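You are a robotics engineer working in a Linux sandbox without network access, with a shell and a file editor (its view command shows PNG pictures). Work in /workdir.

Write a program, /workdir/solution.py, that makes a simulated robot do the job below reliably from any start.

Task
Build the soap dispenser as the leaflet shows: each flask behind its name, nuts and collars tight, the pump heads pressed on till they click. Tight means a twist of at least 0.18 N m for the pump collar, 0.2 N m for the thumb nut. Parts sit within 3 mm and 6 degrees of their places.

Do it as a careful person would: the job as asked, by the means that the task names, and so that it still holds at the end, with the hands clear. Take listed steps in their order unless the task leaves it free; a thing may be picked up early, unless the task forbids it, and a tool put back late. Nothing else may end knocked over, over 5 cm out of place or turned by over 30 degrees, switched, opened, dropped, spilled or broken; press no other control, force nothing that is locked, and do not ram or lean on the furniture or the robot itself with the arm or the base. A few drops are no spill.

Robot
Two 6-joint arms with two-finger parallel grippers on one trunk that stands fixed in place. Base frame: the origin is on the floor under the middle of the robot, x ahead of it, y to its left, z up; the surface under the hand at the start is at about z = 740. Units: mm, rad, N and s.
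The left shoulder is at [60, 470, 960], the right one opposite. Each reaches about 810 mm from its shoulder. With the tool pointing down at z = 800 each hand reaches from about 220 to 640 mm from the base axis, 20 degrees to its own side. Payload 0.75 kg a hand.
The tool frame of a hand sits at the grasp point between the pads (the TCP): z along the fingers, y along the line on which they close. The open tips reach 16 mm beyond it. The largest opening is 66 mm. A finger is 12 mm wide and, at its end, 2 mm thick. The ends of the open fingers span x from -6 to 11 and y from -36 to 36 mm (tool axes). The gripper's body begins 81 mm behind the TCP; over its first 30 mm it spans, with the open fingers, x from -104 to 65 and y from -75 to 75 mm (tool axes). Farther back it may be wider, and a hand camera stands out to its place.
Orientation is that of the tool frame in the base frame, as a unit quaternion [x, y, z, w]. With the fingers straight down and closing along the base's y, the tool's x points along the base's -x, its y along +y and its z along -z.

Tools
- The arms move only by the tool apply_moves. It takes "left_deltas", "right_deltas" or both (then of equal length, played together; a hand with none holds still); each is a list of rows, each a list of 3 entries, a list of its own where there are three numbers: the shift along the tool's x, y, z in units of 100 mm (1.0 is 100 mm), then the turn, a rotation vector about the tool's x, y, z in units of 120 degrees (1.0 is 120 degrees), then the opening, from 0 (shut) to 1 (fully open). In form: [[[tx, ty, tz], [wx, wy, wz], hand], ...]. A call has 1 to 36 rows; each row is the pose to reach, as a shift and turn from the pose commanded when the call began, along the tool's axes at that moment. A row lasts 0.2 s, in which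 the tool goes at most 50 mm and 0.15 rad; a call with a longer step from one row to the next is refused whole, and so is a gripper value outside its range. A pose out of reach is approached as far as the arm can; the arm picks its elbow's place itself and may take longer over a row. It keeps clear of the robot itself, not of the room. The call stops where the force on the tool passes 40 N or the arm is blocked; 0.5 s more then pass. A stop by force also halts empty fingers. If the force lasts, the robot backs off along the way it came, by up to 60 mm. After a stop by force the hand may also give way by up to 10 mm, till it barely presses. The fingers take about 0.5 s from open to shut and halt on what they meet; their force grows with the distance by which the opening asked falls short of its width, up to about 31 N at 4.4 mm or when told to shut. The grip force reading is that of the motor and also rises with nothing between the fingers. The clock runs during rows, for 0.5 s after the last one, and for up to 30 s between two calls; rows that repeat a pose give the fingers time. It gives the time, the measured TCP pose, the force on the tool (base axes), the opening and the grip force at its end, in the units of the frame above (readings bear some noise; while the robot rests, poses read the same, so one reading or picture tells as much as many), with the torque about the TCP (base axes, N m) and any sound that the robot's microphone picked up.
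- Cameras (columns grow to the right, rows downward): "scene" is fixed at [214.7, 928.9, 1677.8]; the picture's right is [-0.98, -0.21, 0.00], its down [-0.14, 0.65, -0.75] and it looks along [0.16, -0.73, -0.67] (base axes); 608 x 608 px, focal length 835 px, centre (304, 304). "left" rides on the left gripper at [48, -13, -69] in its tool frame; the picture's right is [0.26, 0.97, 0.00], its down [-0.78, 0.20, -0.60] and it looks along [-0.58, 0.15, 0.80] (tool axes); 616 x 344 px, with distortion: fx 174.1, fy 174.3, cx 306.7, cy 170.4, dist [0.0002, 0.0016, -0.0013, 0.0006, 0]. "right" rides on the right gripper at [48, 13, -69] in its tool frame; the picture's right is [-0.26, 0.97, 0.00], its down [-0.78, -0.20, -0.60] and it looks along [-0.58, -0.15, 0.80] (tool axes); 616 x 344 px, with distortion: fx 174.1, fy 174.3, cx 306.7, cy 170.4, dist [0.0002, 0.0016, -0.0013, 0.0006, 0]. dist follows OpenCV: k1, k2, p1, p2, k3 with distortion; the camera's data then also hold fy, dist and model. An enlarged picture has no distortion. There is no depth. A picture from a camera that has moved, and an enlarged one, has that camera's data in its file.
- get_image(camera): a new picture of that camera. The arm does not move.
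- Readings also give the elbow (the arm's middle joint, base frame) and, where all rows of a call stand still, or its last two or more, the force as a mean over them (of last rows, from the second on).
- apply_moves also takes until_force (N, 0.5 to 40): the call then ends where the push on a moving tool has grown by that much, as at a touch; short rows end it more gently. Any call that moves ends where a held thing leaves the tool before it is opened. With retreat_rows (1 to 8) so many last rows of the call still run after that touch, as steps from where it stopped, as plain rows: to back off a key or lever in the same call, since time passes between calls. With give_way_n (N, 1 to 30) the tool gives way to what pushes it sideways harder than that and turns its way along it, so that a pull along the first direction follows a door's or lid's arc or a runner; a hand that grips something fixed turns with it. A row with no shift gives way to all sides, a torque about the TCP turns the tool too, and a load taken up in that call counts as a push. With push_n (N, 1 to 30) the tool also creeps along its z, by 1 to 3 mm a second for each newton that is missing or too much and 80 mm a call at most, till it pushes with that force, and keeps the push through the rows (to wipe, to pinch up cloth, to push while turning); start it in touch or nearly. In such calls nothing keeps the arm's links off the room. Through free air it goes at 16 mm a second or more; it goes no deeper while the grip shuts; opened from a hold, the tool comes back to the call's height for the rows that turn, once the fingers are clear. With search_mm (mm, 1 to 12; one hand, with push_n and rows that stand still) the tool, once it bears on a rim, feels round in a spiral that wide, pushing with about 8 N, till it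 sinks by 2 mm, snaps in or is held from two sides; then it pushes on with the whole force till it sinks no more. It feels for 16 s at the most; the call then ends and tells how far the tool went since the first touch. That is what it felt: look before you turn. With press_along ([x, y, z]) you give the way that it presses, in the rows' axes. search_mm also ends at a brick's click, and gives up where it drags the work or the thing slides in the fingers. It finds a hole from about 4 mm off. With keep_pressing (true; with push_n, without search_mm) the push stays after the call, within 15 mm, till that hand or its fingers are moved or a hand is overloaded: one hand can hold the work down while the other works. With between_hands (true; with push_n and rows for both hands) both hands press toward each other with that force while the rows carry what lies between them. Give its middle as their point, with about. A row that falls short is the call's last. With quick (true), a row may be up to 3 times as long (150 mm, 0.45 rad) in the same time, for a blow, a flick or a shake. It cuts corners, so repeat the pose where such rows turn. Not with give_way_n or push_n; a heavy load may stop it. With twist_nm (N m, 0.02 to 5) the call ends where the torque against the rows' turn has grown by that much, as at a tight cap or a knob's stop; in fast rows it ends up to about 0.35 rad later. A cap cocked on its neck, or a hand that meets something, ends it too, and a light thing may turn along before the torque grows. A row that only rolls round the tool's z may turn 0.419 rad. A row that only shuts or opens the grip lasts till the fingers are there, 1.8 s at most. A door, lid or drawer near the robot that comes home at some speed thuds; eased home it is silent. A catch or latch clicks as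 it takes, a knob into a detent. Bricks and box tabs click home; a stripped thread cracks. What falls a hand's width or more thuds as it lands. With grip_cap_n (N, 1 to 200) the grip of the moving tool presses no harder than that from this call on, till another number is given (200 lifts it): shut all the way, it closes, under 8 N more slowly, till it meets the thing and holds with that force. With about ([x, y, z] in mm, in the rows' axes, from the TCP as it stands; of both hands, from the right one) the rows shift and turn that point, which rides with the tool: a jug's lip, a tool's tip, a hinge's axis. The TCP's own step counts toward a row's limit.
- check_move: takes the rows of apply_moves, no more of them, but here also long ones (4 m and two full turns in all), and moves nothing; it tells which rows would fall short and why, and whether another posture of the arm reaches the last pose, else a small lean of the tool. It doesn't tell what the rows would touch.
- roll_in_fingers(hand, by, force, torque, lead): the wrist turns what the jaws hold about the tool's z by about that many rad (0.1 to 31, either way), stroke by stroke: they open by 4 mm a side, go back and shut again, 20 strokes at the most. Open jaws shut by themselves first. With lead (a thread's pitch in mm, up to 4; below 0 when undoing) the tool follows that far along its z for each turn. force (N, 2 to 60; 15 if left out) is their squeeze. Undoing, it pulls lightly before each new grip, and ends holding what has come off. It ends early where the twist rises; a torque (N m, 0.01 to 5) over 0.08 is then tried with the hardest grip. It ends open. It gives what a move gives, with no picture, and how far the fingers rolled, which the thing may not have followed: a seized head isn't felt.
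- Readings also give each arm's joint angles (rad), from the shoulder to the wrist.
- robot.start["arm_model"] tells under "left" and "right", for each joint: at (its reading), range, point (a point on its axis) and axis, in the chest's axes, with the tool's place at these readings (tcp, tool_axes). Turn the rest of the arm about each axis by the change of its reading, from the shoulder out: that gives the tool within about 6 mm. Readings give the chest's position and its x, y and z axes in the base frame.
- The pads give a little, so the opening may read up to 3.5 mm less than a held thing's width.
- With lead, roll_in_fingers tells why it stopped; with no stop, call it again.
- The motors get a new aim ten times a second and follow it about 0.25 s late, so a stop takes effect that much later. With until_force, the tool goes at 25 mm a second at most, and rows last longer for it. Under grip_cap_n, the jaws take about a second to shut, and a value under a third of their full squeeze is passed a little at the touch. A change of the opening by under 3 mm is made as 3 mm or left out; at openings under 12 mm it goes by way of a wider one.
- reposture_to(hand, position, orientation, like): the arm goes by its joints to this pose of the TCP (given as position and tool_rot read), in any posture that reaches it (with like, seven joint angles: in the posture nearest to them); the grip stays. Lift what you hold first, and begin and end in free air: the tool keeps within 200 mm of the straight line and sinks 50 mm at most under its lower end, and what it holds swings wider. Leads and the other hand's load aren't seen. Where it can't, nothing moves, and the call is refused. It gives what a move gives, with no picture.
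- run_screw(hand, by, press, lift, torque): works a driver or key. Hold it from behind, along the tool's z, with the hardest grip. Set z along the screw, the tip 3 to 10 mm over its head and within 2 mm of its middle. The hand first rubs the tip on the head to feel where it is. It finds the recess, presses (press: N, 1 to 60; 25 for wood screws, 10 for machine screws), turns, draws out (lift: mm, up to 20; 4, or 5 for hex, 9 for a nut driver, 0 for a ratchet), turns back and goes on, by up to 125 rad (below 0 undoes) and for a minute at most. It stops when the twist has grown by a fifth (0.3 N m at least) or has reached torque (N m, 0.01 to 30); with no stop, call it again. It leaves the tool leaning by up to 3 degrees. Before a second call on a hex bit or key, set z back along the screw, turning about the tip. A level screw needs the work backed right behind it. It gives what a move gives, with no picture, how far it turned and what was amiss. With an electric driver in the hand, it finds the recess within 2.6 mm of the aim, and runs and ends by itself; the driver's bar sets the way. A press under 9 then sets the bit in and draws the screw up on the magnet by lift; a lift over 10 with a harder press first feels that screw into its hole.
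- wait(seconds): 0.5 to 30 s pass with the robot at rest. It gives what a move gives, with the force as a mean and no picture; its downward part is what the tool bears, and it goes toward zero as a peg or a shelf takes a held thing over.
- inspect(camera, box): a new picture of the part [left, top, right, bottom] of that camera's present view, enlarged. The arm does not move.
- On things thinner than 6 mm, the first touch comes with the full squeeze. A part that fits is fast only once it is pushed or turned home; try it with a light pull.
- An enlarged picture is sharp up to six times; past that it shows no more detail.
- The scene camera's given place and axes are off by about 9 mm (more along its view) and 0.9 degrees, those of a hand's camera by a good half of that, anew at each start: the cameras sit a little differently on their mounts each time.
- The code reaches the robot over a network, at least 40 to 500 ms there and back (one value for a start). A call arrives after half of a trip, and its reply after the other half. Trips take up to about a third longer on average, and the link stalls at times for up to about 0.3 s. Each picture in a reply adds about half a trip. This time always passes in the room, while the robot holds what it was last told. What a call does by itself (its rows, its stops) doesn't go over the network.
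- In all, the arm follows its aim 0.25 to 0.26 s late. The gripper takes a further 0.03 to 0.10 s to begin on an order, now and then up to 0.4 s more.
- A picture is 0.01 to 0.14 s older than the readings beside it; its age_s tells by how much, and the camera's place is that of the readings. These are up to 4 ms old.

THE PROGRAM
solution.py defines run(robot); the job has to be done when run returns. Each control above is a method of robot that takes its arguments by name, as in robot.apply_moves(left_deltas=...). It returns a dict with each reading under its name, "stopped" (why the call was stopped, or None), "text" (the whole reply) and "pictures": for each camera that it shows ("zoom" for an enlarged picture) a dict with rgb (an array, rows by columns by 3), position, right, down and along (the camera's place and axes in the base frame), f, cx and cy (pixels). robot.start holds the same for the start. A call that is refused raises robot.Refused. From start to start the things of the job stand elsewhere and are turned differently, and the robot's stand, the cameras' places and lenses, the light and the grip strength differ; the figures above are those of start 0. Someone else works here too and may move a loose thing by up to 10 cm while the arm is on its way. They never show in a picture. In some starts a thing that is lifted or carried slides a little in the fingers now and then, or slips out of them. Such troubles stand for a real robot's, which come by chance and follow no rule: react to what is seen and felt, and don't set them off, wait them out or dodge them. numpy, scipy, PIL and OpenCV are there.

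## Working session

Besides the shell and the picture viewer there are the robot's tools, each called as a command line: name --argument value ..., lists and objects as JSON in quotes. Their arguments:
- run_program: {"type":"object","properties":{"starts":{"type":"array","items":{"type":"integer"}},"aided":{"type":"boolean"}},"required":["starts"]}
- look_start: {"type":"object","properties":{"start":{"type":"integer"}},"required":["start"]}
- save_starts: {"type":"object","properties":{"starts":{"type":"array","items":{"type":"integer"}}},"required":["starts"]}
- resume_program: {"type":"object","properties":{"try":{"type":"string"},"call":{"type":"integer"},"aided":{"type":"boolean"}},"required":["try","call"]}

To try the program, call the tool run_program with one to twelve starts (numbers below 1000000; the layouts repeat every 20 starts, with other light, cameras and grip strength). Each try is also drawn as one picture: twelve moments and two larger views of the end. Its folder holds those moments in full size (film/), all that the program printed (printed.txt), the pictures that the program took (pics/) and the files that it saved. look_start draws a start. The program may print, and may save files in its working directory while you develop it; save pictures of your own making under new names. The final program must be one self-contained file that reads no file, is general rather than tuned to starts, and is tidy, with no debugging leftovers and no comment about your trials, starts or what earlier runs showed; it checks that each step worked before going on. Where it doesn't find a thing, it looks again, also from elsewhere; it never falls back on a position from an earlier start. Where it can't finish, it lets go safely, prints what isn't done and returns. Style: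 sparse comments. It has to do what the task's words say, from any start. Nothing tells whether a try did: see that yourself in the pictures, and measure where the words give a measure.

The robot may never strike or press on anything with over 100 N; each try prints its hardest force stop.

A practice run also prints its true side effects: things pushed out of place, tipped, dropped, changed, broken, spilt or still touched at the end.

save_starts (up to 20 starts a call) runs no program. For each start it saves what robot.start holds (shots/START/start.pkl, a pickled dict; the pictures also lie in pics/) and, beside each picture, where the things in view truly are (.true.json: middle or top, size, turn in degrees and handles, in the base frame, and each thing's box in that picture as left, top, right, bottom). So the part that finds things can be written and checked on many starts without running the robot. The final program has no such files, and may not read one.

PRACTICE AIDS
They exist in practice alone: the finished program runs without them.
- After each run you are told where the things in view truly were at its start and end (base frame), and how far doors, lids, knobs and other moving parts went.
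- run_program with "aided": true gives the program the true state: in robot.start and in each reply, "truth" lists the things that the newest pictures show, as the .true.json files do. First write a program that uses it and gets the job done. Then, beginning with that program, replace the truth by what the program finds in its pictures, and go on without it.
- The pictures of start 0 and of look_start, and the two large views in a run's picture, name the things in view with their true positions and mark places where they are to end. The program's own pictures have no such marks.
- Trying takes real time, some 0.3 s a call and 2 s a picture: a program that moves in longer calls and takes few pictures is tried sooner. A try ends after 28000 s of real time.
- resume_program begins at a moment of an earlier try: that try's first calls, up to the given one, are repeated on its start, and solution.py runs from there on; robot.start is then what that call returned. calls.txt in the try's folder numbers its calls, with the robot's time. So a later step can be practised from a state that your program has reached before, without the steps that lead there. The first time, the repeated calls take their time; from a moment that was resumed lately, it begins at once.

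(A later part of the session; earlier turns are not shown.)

```bash
cd /workdir && cat src/80_job.py src/90_run.py; cat w/e9.py
```

```text
# The job

NUT_START, NUT_SEAT, COLLAR_START, COLLAR_SEAT, HEAD_SEAT = 865.0, 859.1, 872.9, 866.9, 898.2
MIDDLE_FIRST = (1, 0, 2)


class Job(Worker):
    def __init__(self, robot):
        super().__init__(robot)
        self.mishaps = Trouble, robot.Refused
        self.seats = {}

    def persist(self, attempt, tries, failure):
        """Repeats an attempt until it succeeds."""
        troubled = False
        for _ in range(tries):
            try:
                if troubled:
                    self.back_off()
                troubled = False
                if attempt():
                    return
            except self.mishaps as mishap:
                troubled = True
                print('Trying again:', mishap)
        raise Trouble(failure)

    def put(self, name, seat, *hosts):
        """Brings a loose part of this name to the seat, which lies on the hosts; a head is pressed on as well."""
        move = None

        def attempt():
            nonlocal move
            if not self.active.held:
                again = move and move.thing.name == name and move.thing.T is not None
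                choices = [move.thing] if again else self.find(name)
                move = plan(self.scene, self.arms, choices, seat)
                if move is None:
                    for thing in choices:
                        thing.forget()
                    raise Trouble(f'no hand can take the {name}')
                self.take(move)
            arm, thing = move.arm, move.thing
            if not self.set_down(move, hosts):
                self.put_back(arm)
                return False
            self.let_go(arm, thing)
            return (self.sits(arm, thing, move.target) or thing.kind == 'head') and move.direct

        self.persist(attempt, 10, f'the {name} did not go into its place')
        thing = move.thing
        thing.placed, thing.landmark = True, thing.kind in ('flask', 'yoke')
        self.seats[thing] = move.target
        return thing

    def tighten(self, thing, height, turns):
        seat = upright(*thing.T[:2, 3], height)

        def attempt():
            if thing.T is None:
                thing.T = seat
            tight = self.screw(thing, seat, turns + 2)
            return self.sits(self.active, thing, seat) and tight

        self.persist(attempt, 4, f'the {thing.name} did not get tight')
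        self.seats[thing] = seat

    def point_spout(self, head):
        """Turns a head that does not point over the tray."""
        seat = self.seats[head]

        def attempt():
            if head.T is None:
                head.T = seat
            elif abs(yaw_of(head.T)) < rad(2.5):
                return True
            relief = self.scene.relief([head])
            move = cheapest(plan_move(arm, relief, head, head.T, seat) for arm in self.arms)
            self.reach_for(move)
            arm = move.arm
            self.clasp(arm, head)
            for _ in range(4):
                arm.turn_to(upright(0, 0, 0, -yaw_of(head.T)) @ arm.hand, Grasps.TIPS)
                halfway = blend(head.T, pose(head.T[:3, 3]), 0.5)
                seen = self.scene.match_resting(arm, self.look(arm, apply(seat, head.skin)), head, halfway, 1.5)
                if seen.share < 0.6 or abs(yaw_of(seen.T)) < rad(2):
                    break
                head.T = seen.T
            self.let_go(arm, head)
            self.sits(arm, head, seat)
            return head.T is not None and abs(yaw_of(head.T)) < rad(3.5)

        self.persist(attempt, 4, 'a spout does not point over the tray')

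    def placed(self, kind):
        """The parts of this kind on the stand, from left to right."""
        return sorted((thing for thing in self.seats if thing.kind == kind), key=lambda thing: -self.seats[thing][1, 3])

    def find_stand(self):
        for arm in (self.right, self.left):
            self.persist(lambda: self.calibrate(arm), 2, f'the {arm.side} camera did not find the stand')

    def set_tray(self):
        self.put('tray', upright(TRAY_X, 0, PLATE_TOP))

    def set_flasks(self):
        for name, y in zip(FLASKS, POCKETS):
            self.put(name, upright(0, y, PLATE_TOP))

    def set_yoke(self):
        x, y = 0.7 * np.mean([flask.T[:2, 3] for flask in self.placed('flask')], axis=0)
        self.put('yoke', upright(x, y, POST_TOP))

    def screw_nuts(self):
        for y in STUDS:
            self.tighten(self.put('nut', upright(0, y, NUT_START)), NUT_SEAT, 6)

    def set_inserts(self):
        for flask in self.placed('flask'):
            self.put('insert', upright(*flask.T[:2, 3], INSERT_SEAT), flask)

    def screw_collars(self):
        for k in MIDDLE_FIRST:
            flask, insert = self.placed('flask')[k], self.placed('insert')[k]
            self.tighten(self.put('collar', upright(*flask.T[:2, 3], COLLAR_START), insert, flask), COLLAR_SEAT, 3)

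    def press_heads(self):
        for k in MIDDLE_FIRST:
            insert, collar = self.placed('insert')[k], self.placed('collar')[k]
            self.point_spout(self.put('head', upright(*collar.T[:2, 3], HEAD_SEAT), insert, collar))

    def clear_hands(self):
        for arm in self.arms:
            self.park(arm)

    def give_up(self):
        """Sets down what the hand still holds and takes both hands away."""
        try:
            self.back_off()
            if self.active.held:
                self.put_back(self.active)
            self.clear_hands()
        except self.mishaps as mishap:
            print('The hands are not clear:', mishap)

    def steps(self):
        return [('finding the stand', self.find_stand), ('the drip tray', self.set_tray), ('the flasks', self.set_flasks),
                ('the yoke', self.set_yoke), ('the thumb nuts', self.screw_nuts), ('the pump inserts', self.set_inserts),
                ('the collars', self.screw_collars), ('the pump heads', self.press_heads), ('clearing the hands', self.clear_hands)]


def run(robot):
    job = Job(robot)
    steps = job.steps()
    for k, (_, step) in enumerate(steps):
        try:
            step()
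        except job.mishaps as mishap:
            print('Giving up:', mishap)
            print('Not done:', ', '.join(name for name, _ in steps[k:]))
            job.give_up()
            return
    print('The soap dispenser is built.')
# deliberate drops inside the normal job, to practise recovery
RNG=np.random.default_rng(int(time.time()*1e6)%2**31)
DROP={};_set=Worker.set_down;DV['cap']=1700
def set_down(self,move,hosts=()):
    A,th=move.arm,move.thing
    if not DROP.get(th.name) or DROP[th.name]=='late' and not move.direct: return _set(self,move,hosts)
    mode=DROP.pop(th.name);keep=Arm.play;w=min(A.grasps.opening+6,66)
    if mode=='late':
        self.travel(A,pose((-RNG.uniform(15,110),RNG.uniform(-30,30),A.grasps.clear+14))@move.target@inv(A.load));A.grip(w+4)
        if not DV.get('second'): DV['second']=1;DROP[th.name]='late'
    elif mode=='flip':
        H=A.hand;p=apply(H,Grasps.TIPS);self.travel(A,aim((p[0],p[1],880),0,rad(RNG.uniform(-55,-20)),Grasps.TIPS));A.grip(w)
    else:
        def play(self,path,openings=None,**k):
            n=min(int(RNG.integers(3,8)),len(path)-1);return keep(self,path[:n+1],[0]*(n-1)+[w]*2)
        Arm.play=play
        try: self.travel(A,raised(move.target,A.grasps.clear+14)@inv(A.load))
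        finally: Arm.play=keep
    print('DROPPED TEXT',th.name,v3((A.hand@A.load)[:3,3]));raise Trouble('dropped')
Worker.set_down=set_down
def expA(W):
    DROP.update({FLASKS[RNG.integers(3)]:1,'yoke':1});W.find_stand();W.set_tray();W.set_flasks();W.set_yoke()
    DROP['insert']=1;f=W.placed('flask')[0];W.put('insert',upright(*f.T[:2,3],INSERT_SEAT),f)
def expB(W):
    W.find_stand()
    for k,y in(('collar',130),('head',90),('collar',50),('head',0)):
        DROP[k]='flip'
        try: W.put(k,upright(-120,y,BOARD_TOP))
        except Trouble as t: print('STEP FAILED',k,t);W.back_off()
def expC(W):
    DROP.update({f:1 for f in FLASKS});W.find_stand();W.set_tray();W.set_flasks()
def expD(W):
    DROP.update({'tray':1,'yoke':'late'});W.find_stand();W.set_tray();W.set_flasks();W.set_yoke()
def main(W):
    try: globals()['exp'+EXP[RNG.integers(len(EXP))]](W);W.clear_hands()
    except Trouble as t: print('STEP FAILED',t);W.give_up()
```

```bash
cd /workdir && cat src/20_parts.py; cat w/ed.py
```

```text
TABLE_TOP, BOARD_TOP, PLATE_TOP, CRADLE_TOP = 740.0, 752.0, 764.0, 799.3
POST_TOP, STUD_TOP, NECK_TOP, INSERT_SEAT = 854.1, 872.1, 878.0, 777.9
BOARD_NEAR, BOARD_FAR, BOARD_SIDE = -240.3, 77.8, 338.8
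POCKETS, STUDS, TRAY_X = (60.0, 0.0, -60.0), (110.1, -110.1), -59.05
FLASKS = ('shampoo flask', 'body wash flask', 'lotion flask')
YOKE_REST = upright(-205.3, 0, 764)
RACK_PLACES = [upright(34.9, y, 755.6) for y in (-190.3, -245.4, -300.4)]


def floor_at(x, y):
    return np.where((x > BOARD_NEAR) & (x < BOARD_FAR) & (np.abs(y) < BOARD_SIDE), BOARD_TOP, TABLE_TOP)


def on_plate(T):
    return -90 < T[0, 3] < 39 and abs(T[1, 3]) < 125


def under_rack(points, reach=0.0):
    """Which points lie between the rack's legs, well below its bar and at most reach in front of it."""
    x, y, z = np.moveaxis(points, -1, 0)
    return (x > 17 - reach) & (np.abs(y + 245.3) < 55 + reach) & (z < 821)


def board_shape():
    s = Shape(4.0)
    s.box(BOARD_NEAR, BOARD_FAR, -BOARD_SIDE, BOARD_SIDE, TABLE_TOP, BOARD_TOP)
    return s


def blocks_shape():
    s = Shape(2.0)
    for y in (-85, 85):
        s.block(-229, -181.5, y - 5, y + 5, BOARD_TOP, PLATE_TOP)
    return s


def base_shape():
    s = Shape(2.0)
    s.box(-89.4, 38.4, -124.1, 124.1, BOARD_TOP, PLATE_TOP)
    for rail in ((-86.05, -81.3, -49.75, 49.75), (-36.8, -32.2, -49.75, 49.75),
                 (-80.0, -38.2, 86.3, 90.9), (-80.0, -38.2, -90.9, -86.3)):
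        s.box(*rail, PLATE_TOP, 768.3)
    s.box(-26.5, 26.5, -89.9, 89.9, PLATE_TOP, CRADLE_TOP, solid=False)
    for m in (-1, 1):
        s.block(m * 23.05, m * 26.5, -89.9, 89.9, PLATE_TOP, CRADLE_TOP)
        s.block(-26.5, 26.5, m * 23.05, m * 36.95, PLATE_TOP, CRADLE_TOP)
        s.block(-26.5, 26.5, m * 83.05, m * 89.9, PLATE_TOP, CRADLE_TOP)
    for y in POCKETS:
        for z in (PLATE_TOP, CRADLE_TOP):
            s.frame(-23.05, 23.05, y - 23.05, y + 23.05, z)
    for y in STUDS:
        s.cone(5.97, PLATE_TOP, 5.97, POST_TOP, 0, y)
        s.cone(2.97, POST_TOP, 2.97, STUD_TOP - 1.2, 0, y)
        for r, z in ((5.97, PLATE_TOP), (5.97, POST_TOP), (2.0, STUD_TOP)):
            s.ring(r, z, 0, y)
    return s


def rack_shape():
    s = Shape(2.0)
    s.box(17.2, 52.7, -330.15, -160.5, 850.8, 855.4)
    for y in (-330.15, -168.0):
        s.box(17.2, 52.7, y, y + 7.5, BOARD_TOP, 850.8)
    return s


def yoke_shape():
    s = Shape(1.5)
    s.box(-20.7, 20.7, -122.8, 122.8, 0, 5)
    for y in POCKETS:
        s.ring(13.3, 5, 0, y)
    for y in STUDS:
        s.ring(3.9, 5, 0, y)
    return s


def knurled_shape(radius, rim, bore, height, chamfer, underside=()):
    s = Shape(0.8)
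    s.cone(radius, 1, radius, height - chamfer)
    s.cone(rim, 0, rim, height, outline=False)
    s.ring(rim, height)
    s.ring(bore, height)
    s.ring(radius, 0.5, face=-UP)
    for r in underside:
        s.ring(r, 0, face=UP)
    return s


def head_shape():
    s = Shape(0.8)
    for cone in ((9.3, 0, 9.3, 12.9), (12.44, 12.9, 12.44, 19.8), (12.44, 19.8, 11.04, 22)):
        s.cone(*cone)
    for r, z in ((4.9, 0), (9.3, 0), (12.44, 12.9), (11.04, 22)):
        s.ring(r, z)
    s.box(-33.35, -10, -3.16, 3.16, 14.5, 20.6)
    return s


def insert_shape():
    s = Shape(1.0)
    for cone in ((2.87, 0, 2.87, 63.4), (2.87, 63.4, 7.87, 70.6), (7.87, 70.6, 7.87, 99.6),
                 (6.95, 101.7, 6.95, 118.9), (3.35, 119.6, 3.35, 130.3)):
        s.cone(*cone)
    s.cone(11.3, 99.6, 11.3, 101.7, outline=False)
    for r, z in ((11.3, 99.6), (11.3, 101.7), (6.95, 101.7), (6.5, 119.6), (2.66, 131)):
        s.ring(r, z)
    return s


def flask_shape():
    s = Shape(1.5)
    s.solid(np.r_[grid((-21.8, 21.8), (-19, 19), (0, 88.5)), grid((-19, 19), (-21.8, 21.8), (0, 88.5))])
    for x, y in grid((-18.8, 18.8), (-18.8, 18.8)):
        s.cone(3, 3, 3, 85.5, x, y, solid=False)
    s.frame(-21.1, 21.1, -21.1, 21.1, 0.7, 3)
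    s.frame(-20.9, 20.9, -20.9, 20.9, 88.5, 3)
    s.cone(12, 92, 12, 114)
    s.ring(11.45, 114)
    s.ring(9.84, 114)
    for side in range(4):
        label = grid([21.82], (-17.6, 17.6), (44.5, 78.8))[[0, 1, 3, 2]] @ rot_z(side * np.pi / 2)
        for k in range(4):
            s.line(label[k], label[k - 1])
    return s


def tray_shape():
    s = Shape(1.5)
    s.block(-20.3, 20.3, -84.3, 84.3, 1.1, 6.2)
    for m in (-1, 1):
        s.block(m * 18.45, m * 20.3, -84.3, 84.3, 1.1, 17.8)
        s.block(-20.3, 20.3, m * 82.45, m * 84.3, 1.1, 17.8)
    for inset, z, lip in ((0.7, 1.1, 0), (0.45, 17.7, 1), (2.55, 17.8, -1), (4.55, 6.2, 0)):
        s.frame(inset - 21, 21 - inset, inset - 85, 85 - inset, z, 3, lip)
    return s


def finger_shape(side):
    """The shut finger on one side, in the hand's frame: the tool's, but centred on the tips."""
    def inner(x, z):
        return np.array([x, side * 0.1 * (16 - z), z])

    def outer(x, y, z):
        return np.array([x, side * y, z])

    s = Shape(0.8)
    front, back, tip = inner(5.74, 16), inner(-4.3, 16), outer(5.74, 1.68, 16)
    heel, knuckle, palm, window = inner(-28.6, -52), outer(16.24, 24.9, -37), inner(16.5, -39), inner(-0.5, -1.7)
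    s.solid([front, back, tip, heel, knuckle, palm, outer(-4.3, 1.68, 16), outer(-28.6, 24.9, -52),
             inner(10, -60), outer(10, 26, -60)])
    root = (17, -39), (22, -50), (22, -58), (16, -68), (16, -85), (-25, -85), (-28, -55)
    s.solid([inner(x, z) for x, z in root] + [outer(x, 27, z) for x, z in root])
    for a, b, part in ((front, back, 1), (back, heel, 0.92), (tip, knuckle, 0.9), (front, palm, 0.9),
                       (window, inner(-18.6, -52), 1), (window, inner(6.04, -35), 1)):
        s.line(a, a + part * (b - a))
    return s


def palm_shape():
    s = Shape(1.0)
    s.block(-28, 26, -76, 76, -104, -80)
    s.block(-32, 26, -26, 26, -215, -104)
    s.block(-107, -32, -24, 24, -135, -92)
    s.solid([(x, y, z) for x, z in ((38, -75), (52, -63), (64, -78), (52, -90), (24, -92)) for y in (-23, 23)])
    return s


BOARD, BLOCKS, BASE, RACK = board_shape(), blocks_shape(), base_shape(), rack_shape()
SHAPES = {'tray': tray_shape(), 'flask': flask_shape(), 'yoke': yoke_shape(), 'head': head_shape(),
          'insert': insert_shape(), 'nut': knurled_shape(13.17, 12.68, 3.23, 13, 1),
          'collar': knurled_shape(16.7, 15.86, 7.46, 16, 2, (12.8, 16.0))}
LEAFLET_SKIN = grid(np.arange(125, 240, 3), span(300, 3), [1010])
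BASE_SKIN, BOARD_SKIN = BASE.skin(3.0), np.vstack([RACK.skin(3.0), BLOCKS.skin(3.0), LEAFLET_SKIN])
FINGERS = {side: finger_shape(side) for side in (-1, 1)}
FINGER_SKINS = {side: finger.skin(3.5) for side, finger in FINGERS.items()}
PALM_SKIN = palm_shape().skin(8.0)


def fingers(width):
    return Group([(finger, pose((0, side * width / 2, 0))) for side, finger in FINGERS.items()])


def hand_skin(width):
    return np.vstack([skin + (0, side * width / 2, 0) for side, skin in FINGER_SKINS.items()] + [PALM_SKIN])
import re
def sub(f,a,b):
    s=open(f).read();assert s.count(a)==1,(f,a,s.count(a));open(f,'w').write(s.replace(a,b))
def cut(f,a,b,new):
    s=open(f).read();i=s.index(a);j=s.index(b,i) if b else len(s);open(f,'w').write(s[:i]+new+s[j:])
def S(f,a,b): sub('/workdir/src/'+f,a,b)
def C(f,a,b,new): cut('/workdir/src/'+f,a,b,new)
```

```bash
cd /workdir && cat w/rec.sh; cat w/dv.py; w/rec.sh 030 150 70 | head -120; cat /tmp/r4.py
```

```text
#!/bin/bash
# recovery events of a run
for d in runs/$1_start*; do echo "== ${d##*start}"; grep -E "DROPPED|Trying again|STEP FAILED|Traceback|END|direct False|sits -> False|feel [a-z]* False|comb.* 22 .*L|TEXT" $d/out.txt | grep -vE "again: dropped|stops so far|heard" | sed -e 's/ flask//; s/ TEXT//; s/direct False//; s/\.[0-9] / /g; s/^\[[0-9]* /[/; s/comb.* 22 /comb /; s/ | .*//; s/reach_for //; s/Trying again: the//' | cut -c1-${2:-70} | uniq -f1 | head -${3:-24}; done
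# development layer: logging, overlays, checkpoints
import pickle,time,base64,zlib,traceback
np.set_printoptions(precision=1,suppress=True,linewidth=200)
_p=print
DV=dict(n=0,clock=0,k=0,t0=time.time())
def print(*a): _p('[%d %.0fs]'%(DV['n'],DV['clock']),*a,file=open('out.txt','a'),flush=True)
def T6(T): return untwist(T)*[1,1,1,57.3,57.3,57.3]
def v3(x): return ' '.join('%.1f'%a for a in x)
class Counting:
    def __init__(s,r): s.r=r;s.start=r.start;s.Refused=r.Refused
    def __getattr__(s,name):
        f=getattr(s.r,name)
        def g(**k):
            t0=time.time();rep=f(**k);DV[name]=DV.get(name,0)+time.time()-t0;DV['n']+=1;DV['clock']=rep.get('clock',DV['clock'])
            if DV['clock']>DV.get('cap',3200): raise RuntimeError('sim time cap')
            if 'truth' in rep: DV['truth']=rep['truth']
            t=rep.get('text','')
            if name!='inspect':
                open('calls.log','a').write('#%d %s %s\n%s\n'%(DV['n'],name,{a:(len(b) if 'deltas' in a else b) for a,b in k.items()},t))
            for l in t.split('\n'):
                if 'heard' in l or name!='inspect' and not l.startswith(('clock','left_','right_','chest')) and 'joints allow' not in l and l.strip(): print('   TEXT',l[:150])
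            return rep
        return g
def overlay(view,shape,T,others,tag):
    im=(255*(view.rgb[:,:,::-1]/255.)**.7).astype('uint8').copy()
    P,D,n=seen_edges(shape,T,others)
    for u,v in np.round(view.outline(apply(T,P),D@T[:3,:3].T,n,4)[1]).astype(int): im[v,u:u+2]=(0,0,255)
    DV['k']+=1;cv2.imwrite('o%04d_%d_%s.jpg'%(DV['n'],DV['k']%10,tag),im,[1,85])
_match=Scene.match
def match(self,arm,views,thing,T,frame,spread):
    seen=_match(self,arm,views,thing,T,frame,spread)
    if DV.get('quiet'): seen.view=views[-1];views[-1].fields={}
    elif not DV.get('survey') or len(views)==1:
        print('  match',thing.name,'%.2f/%d'%(seen.share,seen.count),v3(T6(inv(frame)@seen.T@inv(T)@frame)),'@',v3(T[:3,3]))
        overlay(views[-1],thing.shape,inv(arm.camera)@seen.T,self.blockers(arm,[thing]),thing.kind)
    return seen
Scene.match=match
_sight=Scene.sight;_noise=Scene.noise
def noise(arm,seen): DV['seen']=seen;return _noise(arm,seen)
Scene.noise=staticmethod(noise)
def sight(self,arm,views,marks):
    H=arm.hand;lo=arm.calibration.loose;g=_sight(self,arm,views,marks);s=DV['seen'];st=self.stand in marks;c=arm.calibration.state
    print('  sight',arm.side,g,'SB'[not st]+'L'*int(lo and st),'%.2f/%d'%(s.share,s.count),v3(apply(arm.hand,(0,0,30))-apply(H,(0,0,30))),'|',v3(T6(arm.hand@inv(H))[3:]),('| slid '+v3([c[18],c[19],deg(c[20])]))*st)
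    if not g and st and s.count>60: overlay(views[0],Group([(m.shape,m.T) for m in marks]),s.T,self.blockers(arm,marks),'bad')
    return g
Scene.sight=sight
def trace(cls,name,before=None,after=None):
    f=getattr(cls,name);static=isinstance(cls.__dict__.get(name),staticmethod)
    def g(*a,**k):
        b=a if static else a[1:]
        if before: print(name,before(*b))
        r=f(*a,**k)
        if after: print(name,'->',r,after(*b))
        return r
    setattr(cls,name,staticmethod(g) if static else g)
def ft(A): return 'F %s T %s'%(v3(A.reply[A.side+'_ft_force']),A.reply[A.side+'_wrist_torque'])
trace(Worker,'reach_for',lambda m:'%s %s cost %.1f direct %s tilt %.0f az %.0f at %s'%(m.thing.name,m.arm.side,m.cost,m.direct,deg(np.arctan2(*-(m.thing.T@m.grasp)[2,[0,2]])),deg(azimuth_of(m.thing.T@m.grasp)),v3(m.thing.T[:3,3])),
      lambda m:v3(apply(m.arm.hand,Grasps.TIPS)-apply(m.thing.T@m.grasp,Grasps.TIPS)))
trace(Worker,'take',None,lambda m:'width %.1f'%m.arm.width)
trace(Worker,'sits',None,lambda A,th,seat:'%s %s'%(th.name,'lost' if th.T is None else v3(T6(inv(seat)@th.T))))
trace(Worker,'press',None,lambda A:v3(T6(A.hand@A.load))+' '+ft(A))
trace(Worker,'back_off',lambda:'')
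trace(Worker,'screw',None,lambda th,*a:th.name)
trace(Job,'put',lambda name,seat,*h:'%s %s ========'%(name,v3(seat[:3,3])))
_survey=Worker.survey
def survey(self,arm,spot,*a):
    print('survey',arm.side,spot);DV['survey']=1
    try: _survey(self,arm,spot,*a)
    finally: DV['survey']=0
Worker.survey=survey
_comb=Worker.comb
def comb(self,arm,thing,spot,*a):
    DV['quiet']=1
    try: r=_comb(self,arm,thing,spot,*a)
    finally: DV['quiet']=0
    print('comb',thing.name,arm.side,v3(spot),a[-1],' | '.join('%.2f/%d %s L%.0f'%(s.share,s.count,v3(apply(s.T,thing.middle)),deg(lean_of(s.T))) for s in r[:3]))
    if r: overlay(r[0].view,thing.shape,inv(arm.camera)@r[0].T,self.scene.blockers(arm,[thing]),'comb')
    return r
Worker.comb=comb
_feel=Worker.feel_in;_nudge=Arm.nudge;_play=Arm.play
def nudge(self,*a):
    _nudge(self,*a)
    if DV.get('feel') is not None: DV['tr']+='|'+'w'*(len(a)>1)+v3(apply(self.hand,DV['feel'][1])-DV['feel'][0])+' f%.0f'%self.push
Arm.nudge=nudge
def play(self,*a,**k):
    a0=azimuth_of(self.hand);p0=apply(self.hand,Grasps.TIPS);r=_play(self,*a,**k)
    if 'twist_nm' in k: print('  stroke %.2f'%k['twist_nm'],r,'%.0f'%deg(wrap(a0-azimuth_of(self.hand))),'tips',v3(p0),'>',v3(apply(self.hand,Grasps.TIPS)-p0),ft(self),self.width)
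    return r
Arm.play=play
trace(Worker,'put_back',lambda A:'TEXT')
_centre=Worker.centre_on
def centre_on(self,arm,hosts,target):
    T=_centre(self,arm,hosts,target);print('  centre',v3((T-target)[:2,3]));return T
Worker.centre_on=centre_on
def feel_in(self,arm,target,entry):
    p=apply(inv(arm.load),Grasps.TIPS)*(1,1,0) if arm.held.kind=='tray' else 70*UP*(arm.held.kind=='insert')
    print('  pose err',v3(T6(inv(target)@arm.hand@arm.load)),'az %.0f'%deg(azimuth_of(arm.hand)));DV['feel']=apply(target,p),apply(arm.load,p);DV['tr']='';r=None
    try: r=_feel(self,arm,target,entry);return r
    finally: DV['feel']=None;print('  feel',arm.held.kind,r,DV['tr'],'rot',v3(T6(inv(target)@arm.hand@arm.load)[3:]))
Worker.feel_in=feel_in
def checkpoint(W,tag):
    th=W.scene.things;ix=lambda t:None if t is None else th.index(t)
    st=dict(n=DV['n'],things=[{k:v for k,v in t.__dict__.items() if k in('T','placed','landmark','origin')} for t in th],board=W.scene.board.T,active=W.active and W.active.side,seats={ix(t):T for t,T in W.seats.items()},tag=tag,
      arms=[dict({k:getattr(A,k) for k in('command','opening','load','size','mount','q','width','clicked','push')},held=ix(A.held),cal={k:getattr(A.calibration,k) for k in('start','last','state','cov')},lens=(A.lens.f,A.lens.centre)) for A in W.arms])
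    pickle.dump(st,open('ck_%s.pkl'%tag,'wb'));print('CHECKPOINT',tag,DV['n'])
def worker(robot):
    robot=Counting(robot)
    if 'STATE' not in globals(): return Job(robot)
    st=pickle.loads(zlib.decompress(base64.b64decode(STATE)))
    st=min(st,key=lambda s:sum(np.abs(Chain(sd).forward(a['q'])[:3,3]-robot.start[sd+'_position']).max() for sd,a in zip(('left','right'),s['arms'])))
    W=Job.__new__(Job);W.scene=Scene();DV['n']=st['n'];W.arms=[];W.mishaps=Trouble,robot.Refused;DV['tag']=st['tag']
    W.scene.board.T=W.scene.rack.T=st['board'];W.stand_seen=False
    W.seats={W.scene.things[i]:T for i,T in st['seats'].items()}
    for t,d in zip(W.scene.things,st['things']): t.__dict__.update(d)
    for side,d in zip(('left','right'),st['arms']):
        A=Arm.__new__(Arm);A.robot,A.side,A.chain=robot,side,Chain(side);A.__dict__.update(d)
        A.held=None if d['held'] is None else W.scene.things[d['held']]
        A.calibration=Calibration(A.chain,np.eye(4));A.calibration.__dict__.update(d['cal'])
        A.lens=View.__new__(View);A.lens.f,A.lens.centre=d['lens'];A.reply=robot.start;W.arms.append(A)
    W.left,W.right=W.arms;W.active=st['active'] and getattr(W,st['active']);return W
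def steps(W,skip=()):
    S=W.steps();names=[f.__name__ for _,f in S]
    for _,f in S[names.index(DV['tag'])+1 if 'tag' in DV else 0:]:
        if f.__name__ in skip: continue
        try: f()
        except Trouble as t:
            print('STEP FAILED',f.__name__,t)
            W.give_up();return
        checkpoint(W,f.__name__)
def main(W): steps(W)
def run(robot):
    try: main(worker(robot))
    except Exception: print(traceback.format_exc())
    print('END real %.0f'%(time.time()-DV['t0']),'moves %.0f pics %.0f'%(DV.get('apply_moves',0),DV.get('inspect',0)))
== 56
[54s] DROPPED tray -142 221 914.7
[71s] comb 0.87/433 -155 231 755 L2
[288s] DROPPED yoke -111 12 908.8
[315s] comb 0.99/645 -112 14 754 L0
[315s] Trying again: no hand can take the yoke
[426s] STEP FAILED the yoke did not go into its place
[440s] END real 839 moves 487 pics 157
== 57
[56s] DROPPED tray -141 180 922.8
[74s] comb 0.92/444 -141 181 759 L4
[280s] DROPPED yoke -25 12 910.0
[308s] comb 0.98/685 -163 16 761 L3
[332s] DROPPED yoke -90 1 906.7
[360s] comb 0.86/551 -130 2 754 L0
[360s] yoke right cost 18  tilt 30 az 90 at -130 2 752.0
[407s] sits -> False yoke 4 -1 -1 -0 0 0.6
[417s]  yoke is not where it was
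[603s] STEP FAILED the yoke did not go into its place
[612s] END real 1133 moves 681 pics 216
== 58
[62s] DROPPED tray -112 170 927.2
[82s] comb 0.90/457 -125 173 759 L1
[308s] DROPPED yoke -84 5 907.4
[336s] comb 0.85/560 -127 5 755 L0
[336s] yoke left cost 11  tilt 7 az -88 at -127 5 752.4
[394s]  yoke is not where it was
[443s] DROPPED yoke -109 -25 904.6
[471s] comb 0.85/542 -108 -24 754 L26
[471s] Trying again: no hand can take the yoke
[567s] nut right cost 0  tilt 30 az -90 at -205 -200 752.0
[611s]   feel nut False |0 -3 10 f1|1 -1 6 f2|2 2 6 f3|2 3 6 f5 rot -0 0 0.4
[620s]   feel nut False |-1 -1 13 f1|-0 -0 6 f2|0 1 5 f3|0 1 5 f4|1 4 5 f5 rot -0 0 0.2
[629s]   feel nut False |-0 0 16 f2|-1 -1 6 f2|-1 0 6 f5|-0 1 6 f7 rot 0 0 -0.1
[639s]   feel nut False |1 1 17 f2|1 0 8 f3|0 0 5 f2|1 0 5 f6|1 1 5 f6 rot -0 0 0.1
[648s]   feel nut False |-0 -0 14 f2|-0 -1 5 f4|-0 -0 5 f5|0 0 5 f6 rot -0 0 0.3
[658s]   feel nut False |-0 0 14 f2|-0 1 6 f1|-0 3 6 f1|-0 3 5 f5|-0 3 5 f5|-0 3 5 f5 rot -1 0 0.7
[658s] put_back
[685s] nut right cost 0  tilt 30 az -90 at -207 -200 753.4
[716s]   feel nut False |-1 -1 12 f2|0 0 6 f2|0 1 6 f3|0 3 6 f4|1 5 6 f9 rot -1 0 0.4
[726s]   feel nut False |0 0 15 f2|0 -0 8 f2|0 0 6 f4|0 0 6 f8|1 1 6 f8 rot -0 0 0.4
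[735s]   feel nut False |-0 -2 12 f1|1 -0 6 f2|1 1 6 f4|2 4 6 f6 rot -0 0 0.6
[745s]   feel nut False |1 0 17 f2|1 0 9 f2|0 -0 6 f2|1 0 4 f5|1 1 5 f5|1 2 4 f8 rot -0 0 0.2
[756s]   feel nut False |-0 -0 14 f2|-1 -2 4 f2|-0 0 5 f4|0 1 5 f4|1 3 5 f4|1 4 5 f8 rot -1 0 0.3
[766s]   feel nut False |-1 -0 11 f2|-1 -0 6 f2|-0 0 4 f4|0 1 4 f4|0 3 4 f5 rot 0 0 0.3
[766s] put_back
[792s] nut right cost 0  tilt 30 az -90 at -206 -201 753.3
[825s]   feel nut False |-0 0 15 f2|-0 1 8 f3|-0 0 4 f4|-0 1 4 f6|-0 1 4 f5|-0 2 4 f8 rot -1 0 0.6
[836s]   feel nut False |-1 -0 13 f2|-0 -0 7 f3|0 0 5 f2|0 2 5 f6|1 4 5 f4|1 4 5 f7 rot -1 0 0.6
[845s]   feel nut False |-0 -1 13 f2|-0 0 7 f3|0 1 6 f3|0 3 6 f4|0 4 6 f6 rot -0 0 0.3
[855s]   feel nut False |2 -0 16 f2|2 -0 9 f3|1 0 5 f2|0 1 4 f4|0 2 5 f5 rot -0 0 0.3
[865s]   feel nut False |-0 -2 11 f2|-0 -1 6 f3|0 0 5 f3|0 0 5 f5|1 1 5 f6 rot 0 0 0.2
[875s]   feel nut False |-1 2 15 f2|-0 1 8 f2|-0 -0 4 f2|-0 0 4 f5|-0 0 4 f8 rot -0 -0 0.3
[875s] put_back
[900s] nut right cost 0  tilt 30 az -90 at -203 -202 753.4
[932s]   feel nut False |-0 0 14 f2|-0 -0 7 f2|-0 -0 5 f3|-0 0 5 f6|0 1 5 f7 rot -0 0 0.4
[942s]   feel nut False |-1 0 15 f1|-1 0 7 f3|-1 0 4 f3|-0 1 4 f6|0 1 4 f5 rot -0 0 0.3
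[951s]   feel nut False |-1 -0 13 f2|-1 -0 7 f2|-0 -0 4 f3|-0 1 4 f4|-0 1 4 f6 rot -0 0 0.3
[961s]   feel nut False |3 -1 13 f2|3 -1 6 f3|2 0 5 f3|1 2 5 f2|1 4 5 f4|1 4 5 f6 rot -1 0 -0.3
[972s]   feel nut False |-0 -0 14 f2|-0 -0 7 f3|0 0 4 f4|0 1 4 f5|0 2 4 f5|1 3 4 f6 rot -1 0 0.3
[981s]   feel nut False |-0 2 14 f2|-0 0 8 f2|-0 0 4 f2|0 1 4 f3|0 1 4 f6 rot -0 0 0.7
[981s] put_back
[1006s] nut right cost 0  tilt 30 az -90 at -206 -204 751.9
[1038s]   feel nut False |0 -0 14 f3|0 -1 5 f3|0 -1 4 f5|0 -0 4 f6|1 0 4 f7 rot -0 0 0.2
[1048s]   feel nut False |1 1 17 f3|0 1 10 f2|0 0 4 f4|0 0 4 f4|1 1 4 f4|1 2 4 f8 rot -1 0 0.2
[1057s]   feel nut False |-0 0 14 f2|-1 0 6 f2|-1 0 4 f3|-1 0 3 f5|-1 0 3 f5 rot -0 0 0.6
[1068s]   feel nut False |2 -1 13 f3|1 -0 6 f2|1 -0 4 f2|0 1 4 f4|0 2 4 f4|1 3 4 f4|1 3 4 f6 rot -1 0 0.2
[1079s]   feel nut False |-1 0 14 f3|-1 -0 7 f1|-1 -0 4 f3|-0 1 4 f6|0 2 4 f4|0 2 4 f6 rot -0 0 0.7
[1089s]   feel nut False |-1 1 15 f2|0 2 9 f3|0 1 6 f2|0 1 4 f3|0 2 4 f7|0 2 4 f8 rot -1 -0 0.7
[1089s] put_back
[1109s] STEP FAILED the yoke did not go into its place
[1116s] END real 2300 moves 1588 pics 430
== 59
[53s] DROPPED tray -168 219 916.0
[68s] comb 0.98/494 -189 233 758 L2
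[268s] DROPPED yoke -25 -20 906.1
[338s] comb 0.69/446 -256 -93 741 L27
[346s] comb 0.69/446 -257 -77 742 L26
[378s] comb 0.97/74 87 -199 747 L10
[596s] nut left cost 0  tilt 30 az -60 at -205 -198 752.0
[646s] nut right cost 0  tilt 30 az -160 at -204 -269 752.0
[684s] Trying again: no hand can take the yoke
[1170s] STEP FAILED the yoke did not go into its place
[1186s] END real 2201 moves 758 pics 723
== 60
[61s] DROPPED tray -139 207 924.0
[80s] comb 0.83/395 -140 206 762 L3
[316s] DROPPED yoke -18 30 908.4
[344s] comb 0.77/461 -122 30 760 L10
[382s] comb 0.99/675 -123 30 760 L10
[409s] DROPPED yoke -67 5 901.9
[436s] comb 0.99/673 -71 4 784 L0
[436s] yoke right cost 18  tilt 53 az 88 at -71 4 781.6
[539s] END real 1009 moves 671 pics 171
== 61
[70s] DROPPED tray -123 146 919.0
[92s] comb 0.97/490 -155 190 765 L7
[361s] DROPPED yoke -86 -19 911.4
[397s] comb 0.95/634 -126 -19 754 L0
[397s] yoke left cost 12  tilt 7 az -92 at -126 -19 752.0
[455s] Trying again: no hand can take the yoke
[585s] STEP FAILED the yoke did not go into its place
[605s] END real 1080 moves 630 pics 239
exec(open('/workdir/w/lib.py').read())
st=pickle.load(open('/workdir/runs/029_start97/ck_set_flasks.pkl','rb'));S=Scene()
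for t,d in zip(S.things,st['things']): t.__dict__.update(d)
arms=[FakeArm('left'),FakeArm('right')]
for a,d in zip(arms,st['arms']): a.calibration.__dict__.update(d['cal'])
th=S.things[4];tl=lambda H:deg(np.arctan2(-H[2,0],-H[2,2]))
for x,y,z,yaw,lean in((-106,101,762,-26,-7),(-140,0,752,0,0),(-130,150,752,-40,0),(-120,-20,752,5,0),(-60,200,752,80,0),(60,0,752,0,0)):
    th.T=upright(x,y,z,rad(yaw))@twist([0,0,0,rad(lean),0,0]);t0=time.time();m=plan(S,arms,[th],upright(0,0,POST_TOP))
    print(x,y,m and (round(m.cost,1),m.arm.side,m.direct,apply(m.grasp,Grasps.TIPS).round(),round(tl(th.T@m.grasp)),m.target[:3,3]),round(time.time()-t0))
```

```bash
cd /workdir && cat src/40_arm.py | sed -n 100,290p
```

```text
        return miss, np.array([untwist(back @ self.hand(q, state + d)) - miss for d in 1e-5 * np.diag(free)]).T / 1e-5

    def carried(self, q):
        """The state and its covariance after a move to q."""
        moved = np.abs(q - self.last).max()
        kept = 0.9 * np.exp(-moved / 0.5) if moved else 1.0
        fade, renewed = np.ones(21), np.zeros(21)
        fade[12:18], renewed[12:18] = kept, (1 - kept ** 2) * self.NEARBY ** 2
        return self.state * fade, self.cov * np.outer(fade, fade) + np.diag(renewed)

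    def spread(self, q, on_stand):
        """The covariance of the hand's pose against the stand or the board, in the hand's frame."""
        J = self.slopes(q, self.state, self.hand(q), on_stand)[1]
        return J @ self.carried(q)[1] @ J.T

    def update(self, q, H, cov, on_stand):
        """Takes in a hand pose seen against the stand or the board."""
        before, P = self.carried(q)
        state = before
        for _ in range(3):
            miss, J = self.slopes(q, state, H, on_stand)
            gain = P @ J.T @ inv(J @ P @ J.T + cov)
            state = before - gain @ (miss + J @ (before - state))
        kept = np.eye(21) - gain @ J
        self.state, self.cov, self.last = state, kept @ P @ kept.T + gain @ cov @ gain.T, q.copy()


class Arm:
    """One arm. held is the thing in its fingers, load its pose in the hand's frame and grasps how it is handled."""

    def __init__(self, robot, side):
        self.robot, self.side, self.chain = robot, side, Chain(side)
        self.clicked = False
        self.note(robot.start)
        self.command, self.opening = self.q.copy(), FULL_WIDTH
        self.held = self.load = self.grasps = None
        self.calibration = Calibration(self.chain, pose((520, 40, 0)))
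        self.size = np.array(robot.start['pictures'][side]['rgb'].shape[1::-1], float)
        self.lens = self.picture()
        self.mount = inv(self.chain.forward(self.q) @ HAND_IN_TOOL) @ self.lens.read

    def note(self, reply):
        self.reply = reply
        T = pose(reply[self.side + '_position'], Rotation.from_quat(reply[self.side + '_tool_rot']).as_matrix())
        self.q = self.chain.inverse(T)
        self.width, self.push = reply[self.side + '_grip_width'], reply[self.side + '_ft_force'][2]
        heard = ' '.join(line for line in reply['text'].split('\n') if line.startswith('heard'))
        self.clicked |= 'snap' in heard or 'click' in heard

    @property
    def hand(self):
        return self.calibration.hand(self.q)

    @property
    def camera(self):
        return self.hand @ self.mount

    def play(self, path, openings=None, **options):
        """Runs a row for each set of joints, or several for a long step; False if a twist ended it."""
        poses, grips = [self.chain.forward(self.command)], []
        for q, self.opening in zip(path, openings or [self.opening] * len(path)):
            last, T = poses[-1], self.chain.forward(q)
            step = untwist(inv(last) @ T)
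            n = int(max(norm(step[:3]) / 49, norm(step[3:]) / 0.147)) + 1
            poses += [blend(last, T, (k + 1) / n) for k in range(n)]
            grips += [float(self.opening / FULL_WIDTH)] * n
        for k in range(0, len(grips), 36):
            steps = [untwist(inv(poses[k]) @ T) for T in poses[k + 1:k + 37]]
            rows = [[(s[:3] / 100).tolist(), (s[3:] / rad(120)).tolist(), grip] for s, grip in zip(steps, grips[k:])]
            self.note(self.robot.apply_moves(**{self.side + '_deltas': rows}, **options))
            if self.reply['stopped'] or 'out of reach' in self.reply['text']:
                self.command = self.q.copy()
                if 'torque grew' in self.reply['text']:
                    return False
                raise Trouble(f'the {self.side} arm was stopped: {self.reply["stopped"] or "out of reach"}')
        self.command = np.array(path[-1])
        return True

    def lead(self, q, heading):
        """What to command beyond q against friction and sag, for joints heading one way or the other."""
        wrist = apply(self.chain.forward(q), (0, 0, -TOOL))
        load = norm((wrist - self.chain.shoulder)[:2]) / 560
        return rad(heading * (0.22, 0.15 + 0.4 * load, 0.25, 0.05, 0.1, 0.35) - np.array([0, load - 0.45, -0.15, 0, 0.4, 0]))

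    def rows(self, waypoints, speed=40.0, turn=0.12):
        """Commands that lead through the joint waypoints with at most this shift and turn a row."""
        fine = np.vstack([np.linspace(a, b, 12)[1:] for a, b in zip([self.q, *waypoints], waypoints)])
        fine = np.vstack([self.q, fine])
        poses = [self.chain.forward(q) for q in fine]
        steps = np.array([untwist(inv(a) @ b) for a, b in zip(poses, poses[1:])])
        time = np.r_[0, np.cumsum(np.maximum(norm(steps[:, :3], axis=1) / speed, norm(steps[:, 3:], axis=1) / turn))]
        path = np.array([np.interp(np.linspace(0, time[-1], int(time[-1]) + 2), time, joint) for joint in fine.T]).T
        heading, rows = np.zeros(6), []
        for before, q in zip(path, path[1:]):
            heading = np.clip(heading + (q - before) / rad(0.25), -1, 1)
            rows.append(q + self.lead(q, heading))
        return rows

    def move(self, waypoints, speed=40.0, turn=0.12, trust=0.25):
        """Goes through free air. The robot's commanded pose strays from ours, as the miss at the end shows."""
        self.play(self.rows(waypoints, speed, turn))
        miss = (self.chain.forward(self.q) - self.chain.forward(waypoints[-1]))[:3, 3]
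        self.command = self.chain.inverse(pose(trust * miss.clip(-8, 8)) @ self.chain.forward(self.command))

    def joints(self, H):
        """The joints for a hand pose, which is drawn toward the shoulder where it is out of reach."""
        shoulder = apply(self.calibration.base(self.calibration.state), self.chain.shoulder)
        back = (shoulder - apply(H, (0, 0, -TOOL))) * (1, 1, 0)
        for step in range(0, 300, 3):
            q = self.calibration.joints(pose(step * back / norm(back)) @ H)
            if q[2] >= LOW_LIMITS[2]:
                break
        return q.clip(LOW_LIMITS, HIGH_LIMITS)

    def line(self, *poses):
        """Joint waypoints from just after the first hand pose straight through the others."""
        counts = [int(norm((B - A)[:3, 3]) / 25) + 1 for A, B in zip(poses, poses[1:])]
        return [self.joints(blend(A, B, (k + 1) / n)) for A, B, n in zip(poses, poses[1:], counts) for k in range(n)]

    def lift(self, height):
        low = raised(self.hand, 14)
        out = pose(way_out(low)) @ low
        self.move(self.line(self.hand, low, out, raised(out, height - 14)), 11)

    def arc(self, H, axis, angle, drift=np.zeros(3)):
        """Joint waypoints that swing hand pose H round an upright axis, which drifts meanwhile."""
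        parts = np.linspace(0, 1, int(abs(angle) / 0.1) + 2)[1:]
        return [self.joints(about(axis, upright(*(s * drift), s * angle)) @ H) for s in parts]

    def nudge(self, *motions):
        """Moves the command by each motion in turn; the arm follows such small steps most truly."""
        base, T = self.calibration.base(self.calibration.state), self.chain.forward(self.command)
        self.play([self.chain.inverse(inv(base) @ motion @ base @ T) for motion in motions])

    def shift(self, offset):
        self.nudge(pose(offset))

    def turn_to(self, H, point, down=0.0):
        """Turns the hand about the upright through a point of its frame until it heads like H."""
        for _ in range(5):
            miss = rotvec(H[:3, :3] @ self.hand[:3, :3].T)[2]
            if abs(miss) < rad(0.3):
                break
            self.nudge(about(apply(self.hand, point), upright(0, 0, -down, miss)))

    def strain(self, point, force):
        """How far the joints' command has to lead them to push with this force at a point of the hand."""
        moved = np.array([apply(self.calibration.hand(self.q + d), point) for d in 1e-5 * np.eye(6)])
        return (moved - apply(self.hand, point)) / 1e-5 @ force / STIFFNESS

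    def outward(self):
        """The level direction from the shoulder to the hand."""
        d = (self.hand[:3, 3] - apply(self.calibration.base(self.calibration.state), self.chain.shoulder)) * (1, 1, 0)
        return d / norm(d)

    def lower(self, point, goal, least, rim=0.0):
        """Lowers a point of the hand's frame toward the goal until it bears on something; gives its height.

        It ends at the height least at the latest, and goes slowly where it may meet a rim.
        """
        error, idle = apply(self.hand, point) - goal, 0.0
        for _ in range(60):
            height = error[2]
            if height < least or idle > 4 and (height < 2 or self.push > 4.6) or idle > 24 or self.push > 16:
                break
            down = np.clip(0.45 * (height - rim), 2.2, 12) if height > rim - 8 else np.clip(0.5 * height, 2.2, 7)
            self.shift(np.r_[-0.65 * error[:2], -down])
            error = apply(self.hand, point) - goal
            idle = idle + down if height - error[2] < 0.2 * down else 0.0
        return error[2]

    def relax(self):
        """Commands the pose that the arm is in, so that it presses on nothing."""
        self.play([self.q + self.lead(self.q, np.array([0, 0.5, 0, 0, 0, 0]))])

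    def grip(self, opening):
        self.play([self.command], [opening])

    def picture(self, points=None, margin=8.0):
        """The whole view, or the part of it that shows the points."""
        low, high = np.zeros(2), self.size
        if points is not None:
            X = apply(inv(self.camera), points)
            uv, pad = self.lens.project(X), margin * self.lens.f / X[:, 2:].clip(40)
            a, b = np.clip((uv - pad).min(0), low, high), np.clip((uv + pad).max(0), low, high)
            size = high * np.clip(((b - a) / high).max(), 1 / 6, 1)
            low = np.clip((a + b - size) / 2, 0, high - size)
            high = low + size
        return View(self.robot.inspect(camera=self.side, box=[int(v) for v in np.r_[low, high]])['pictures']['zoom'])
```

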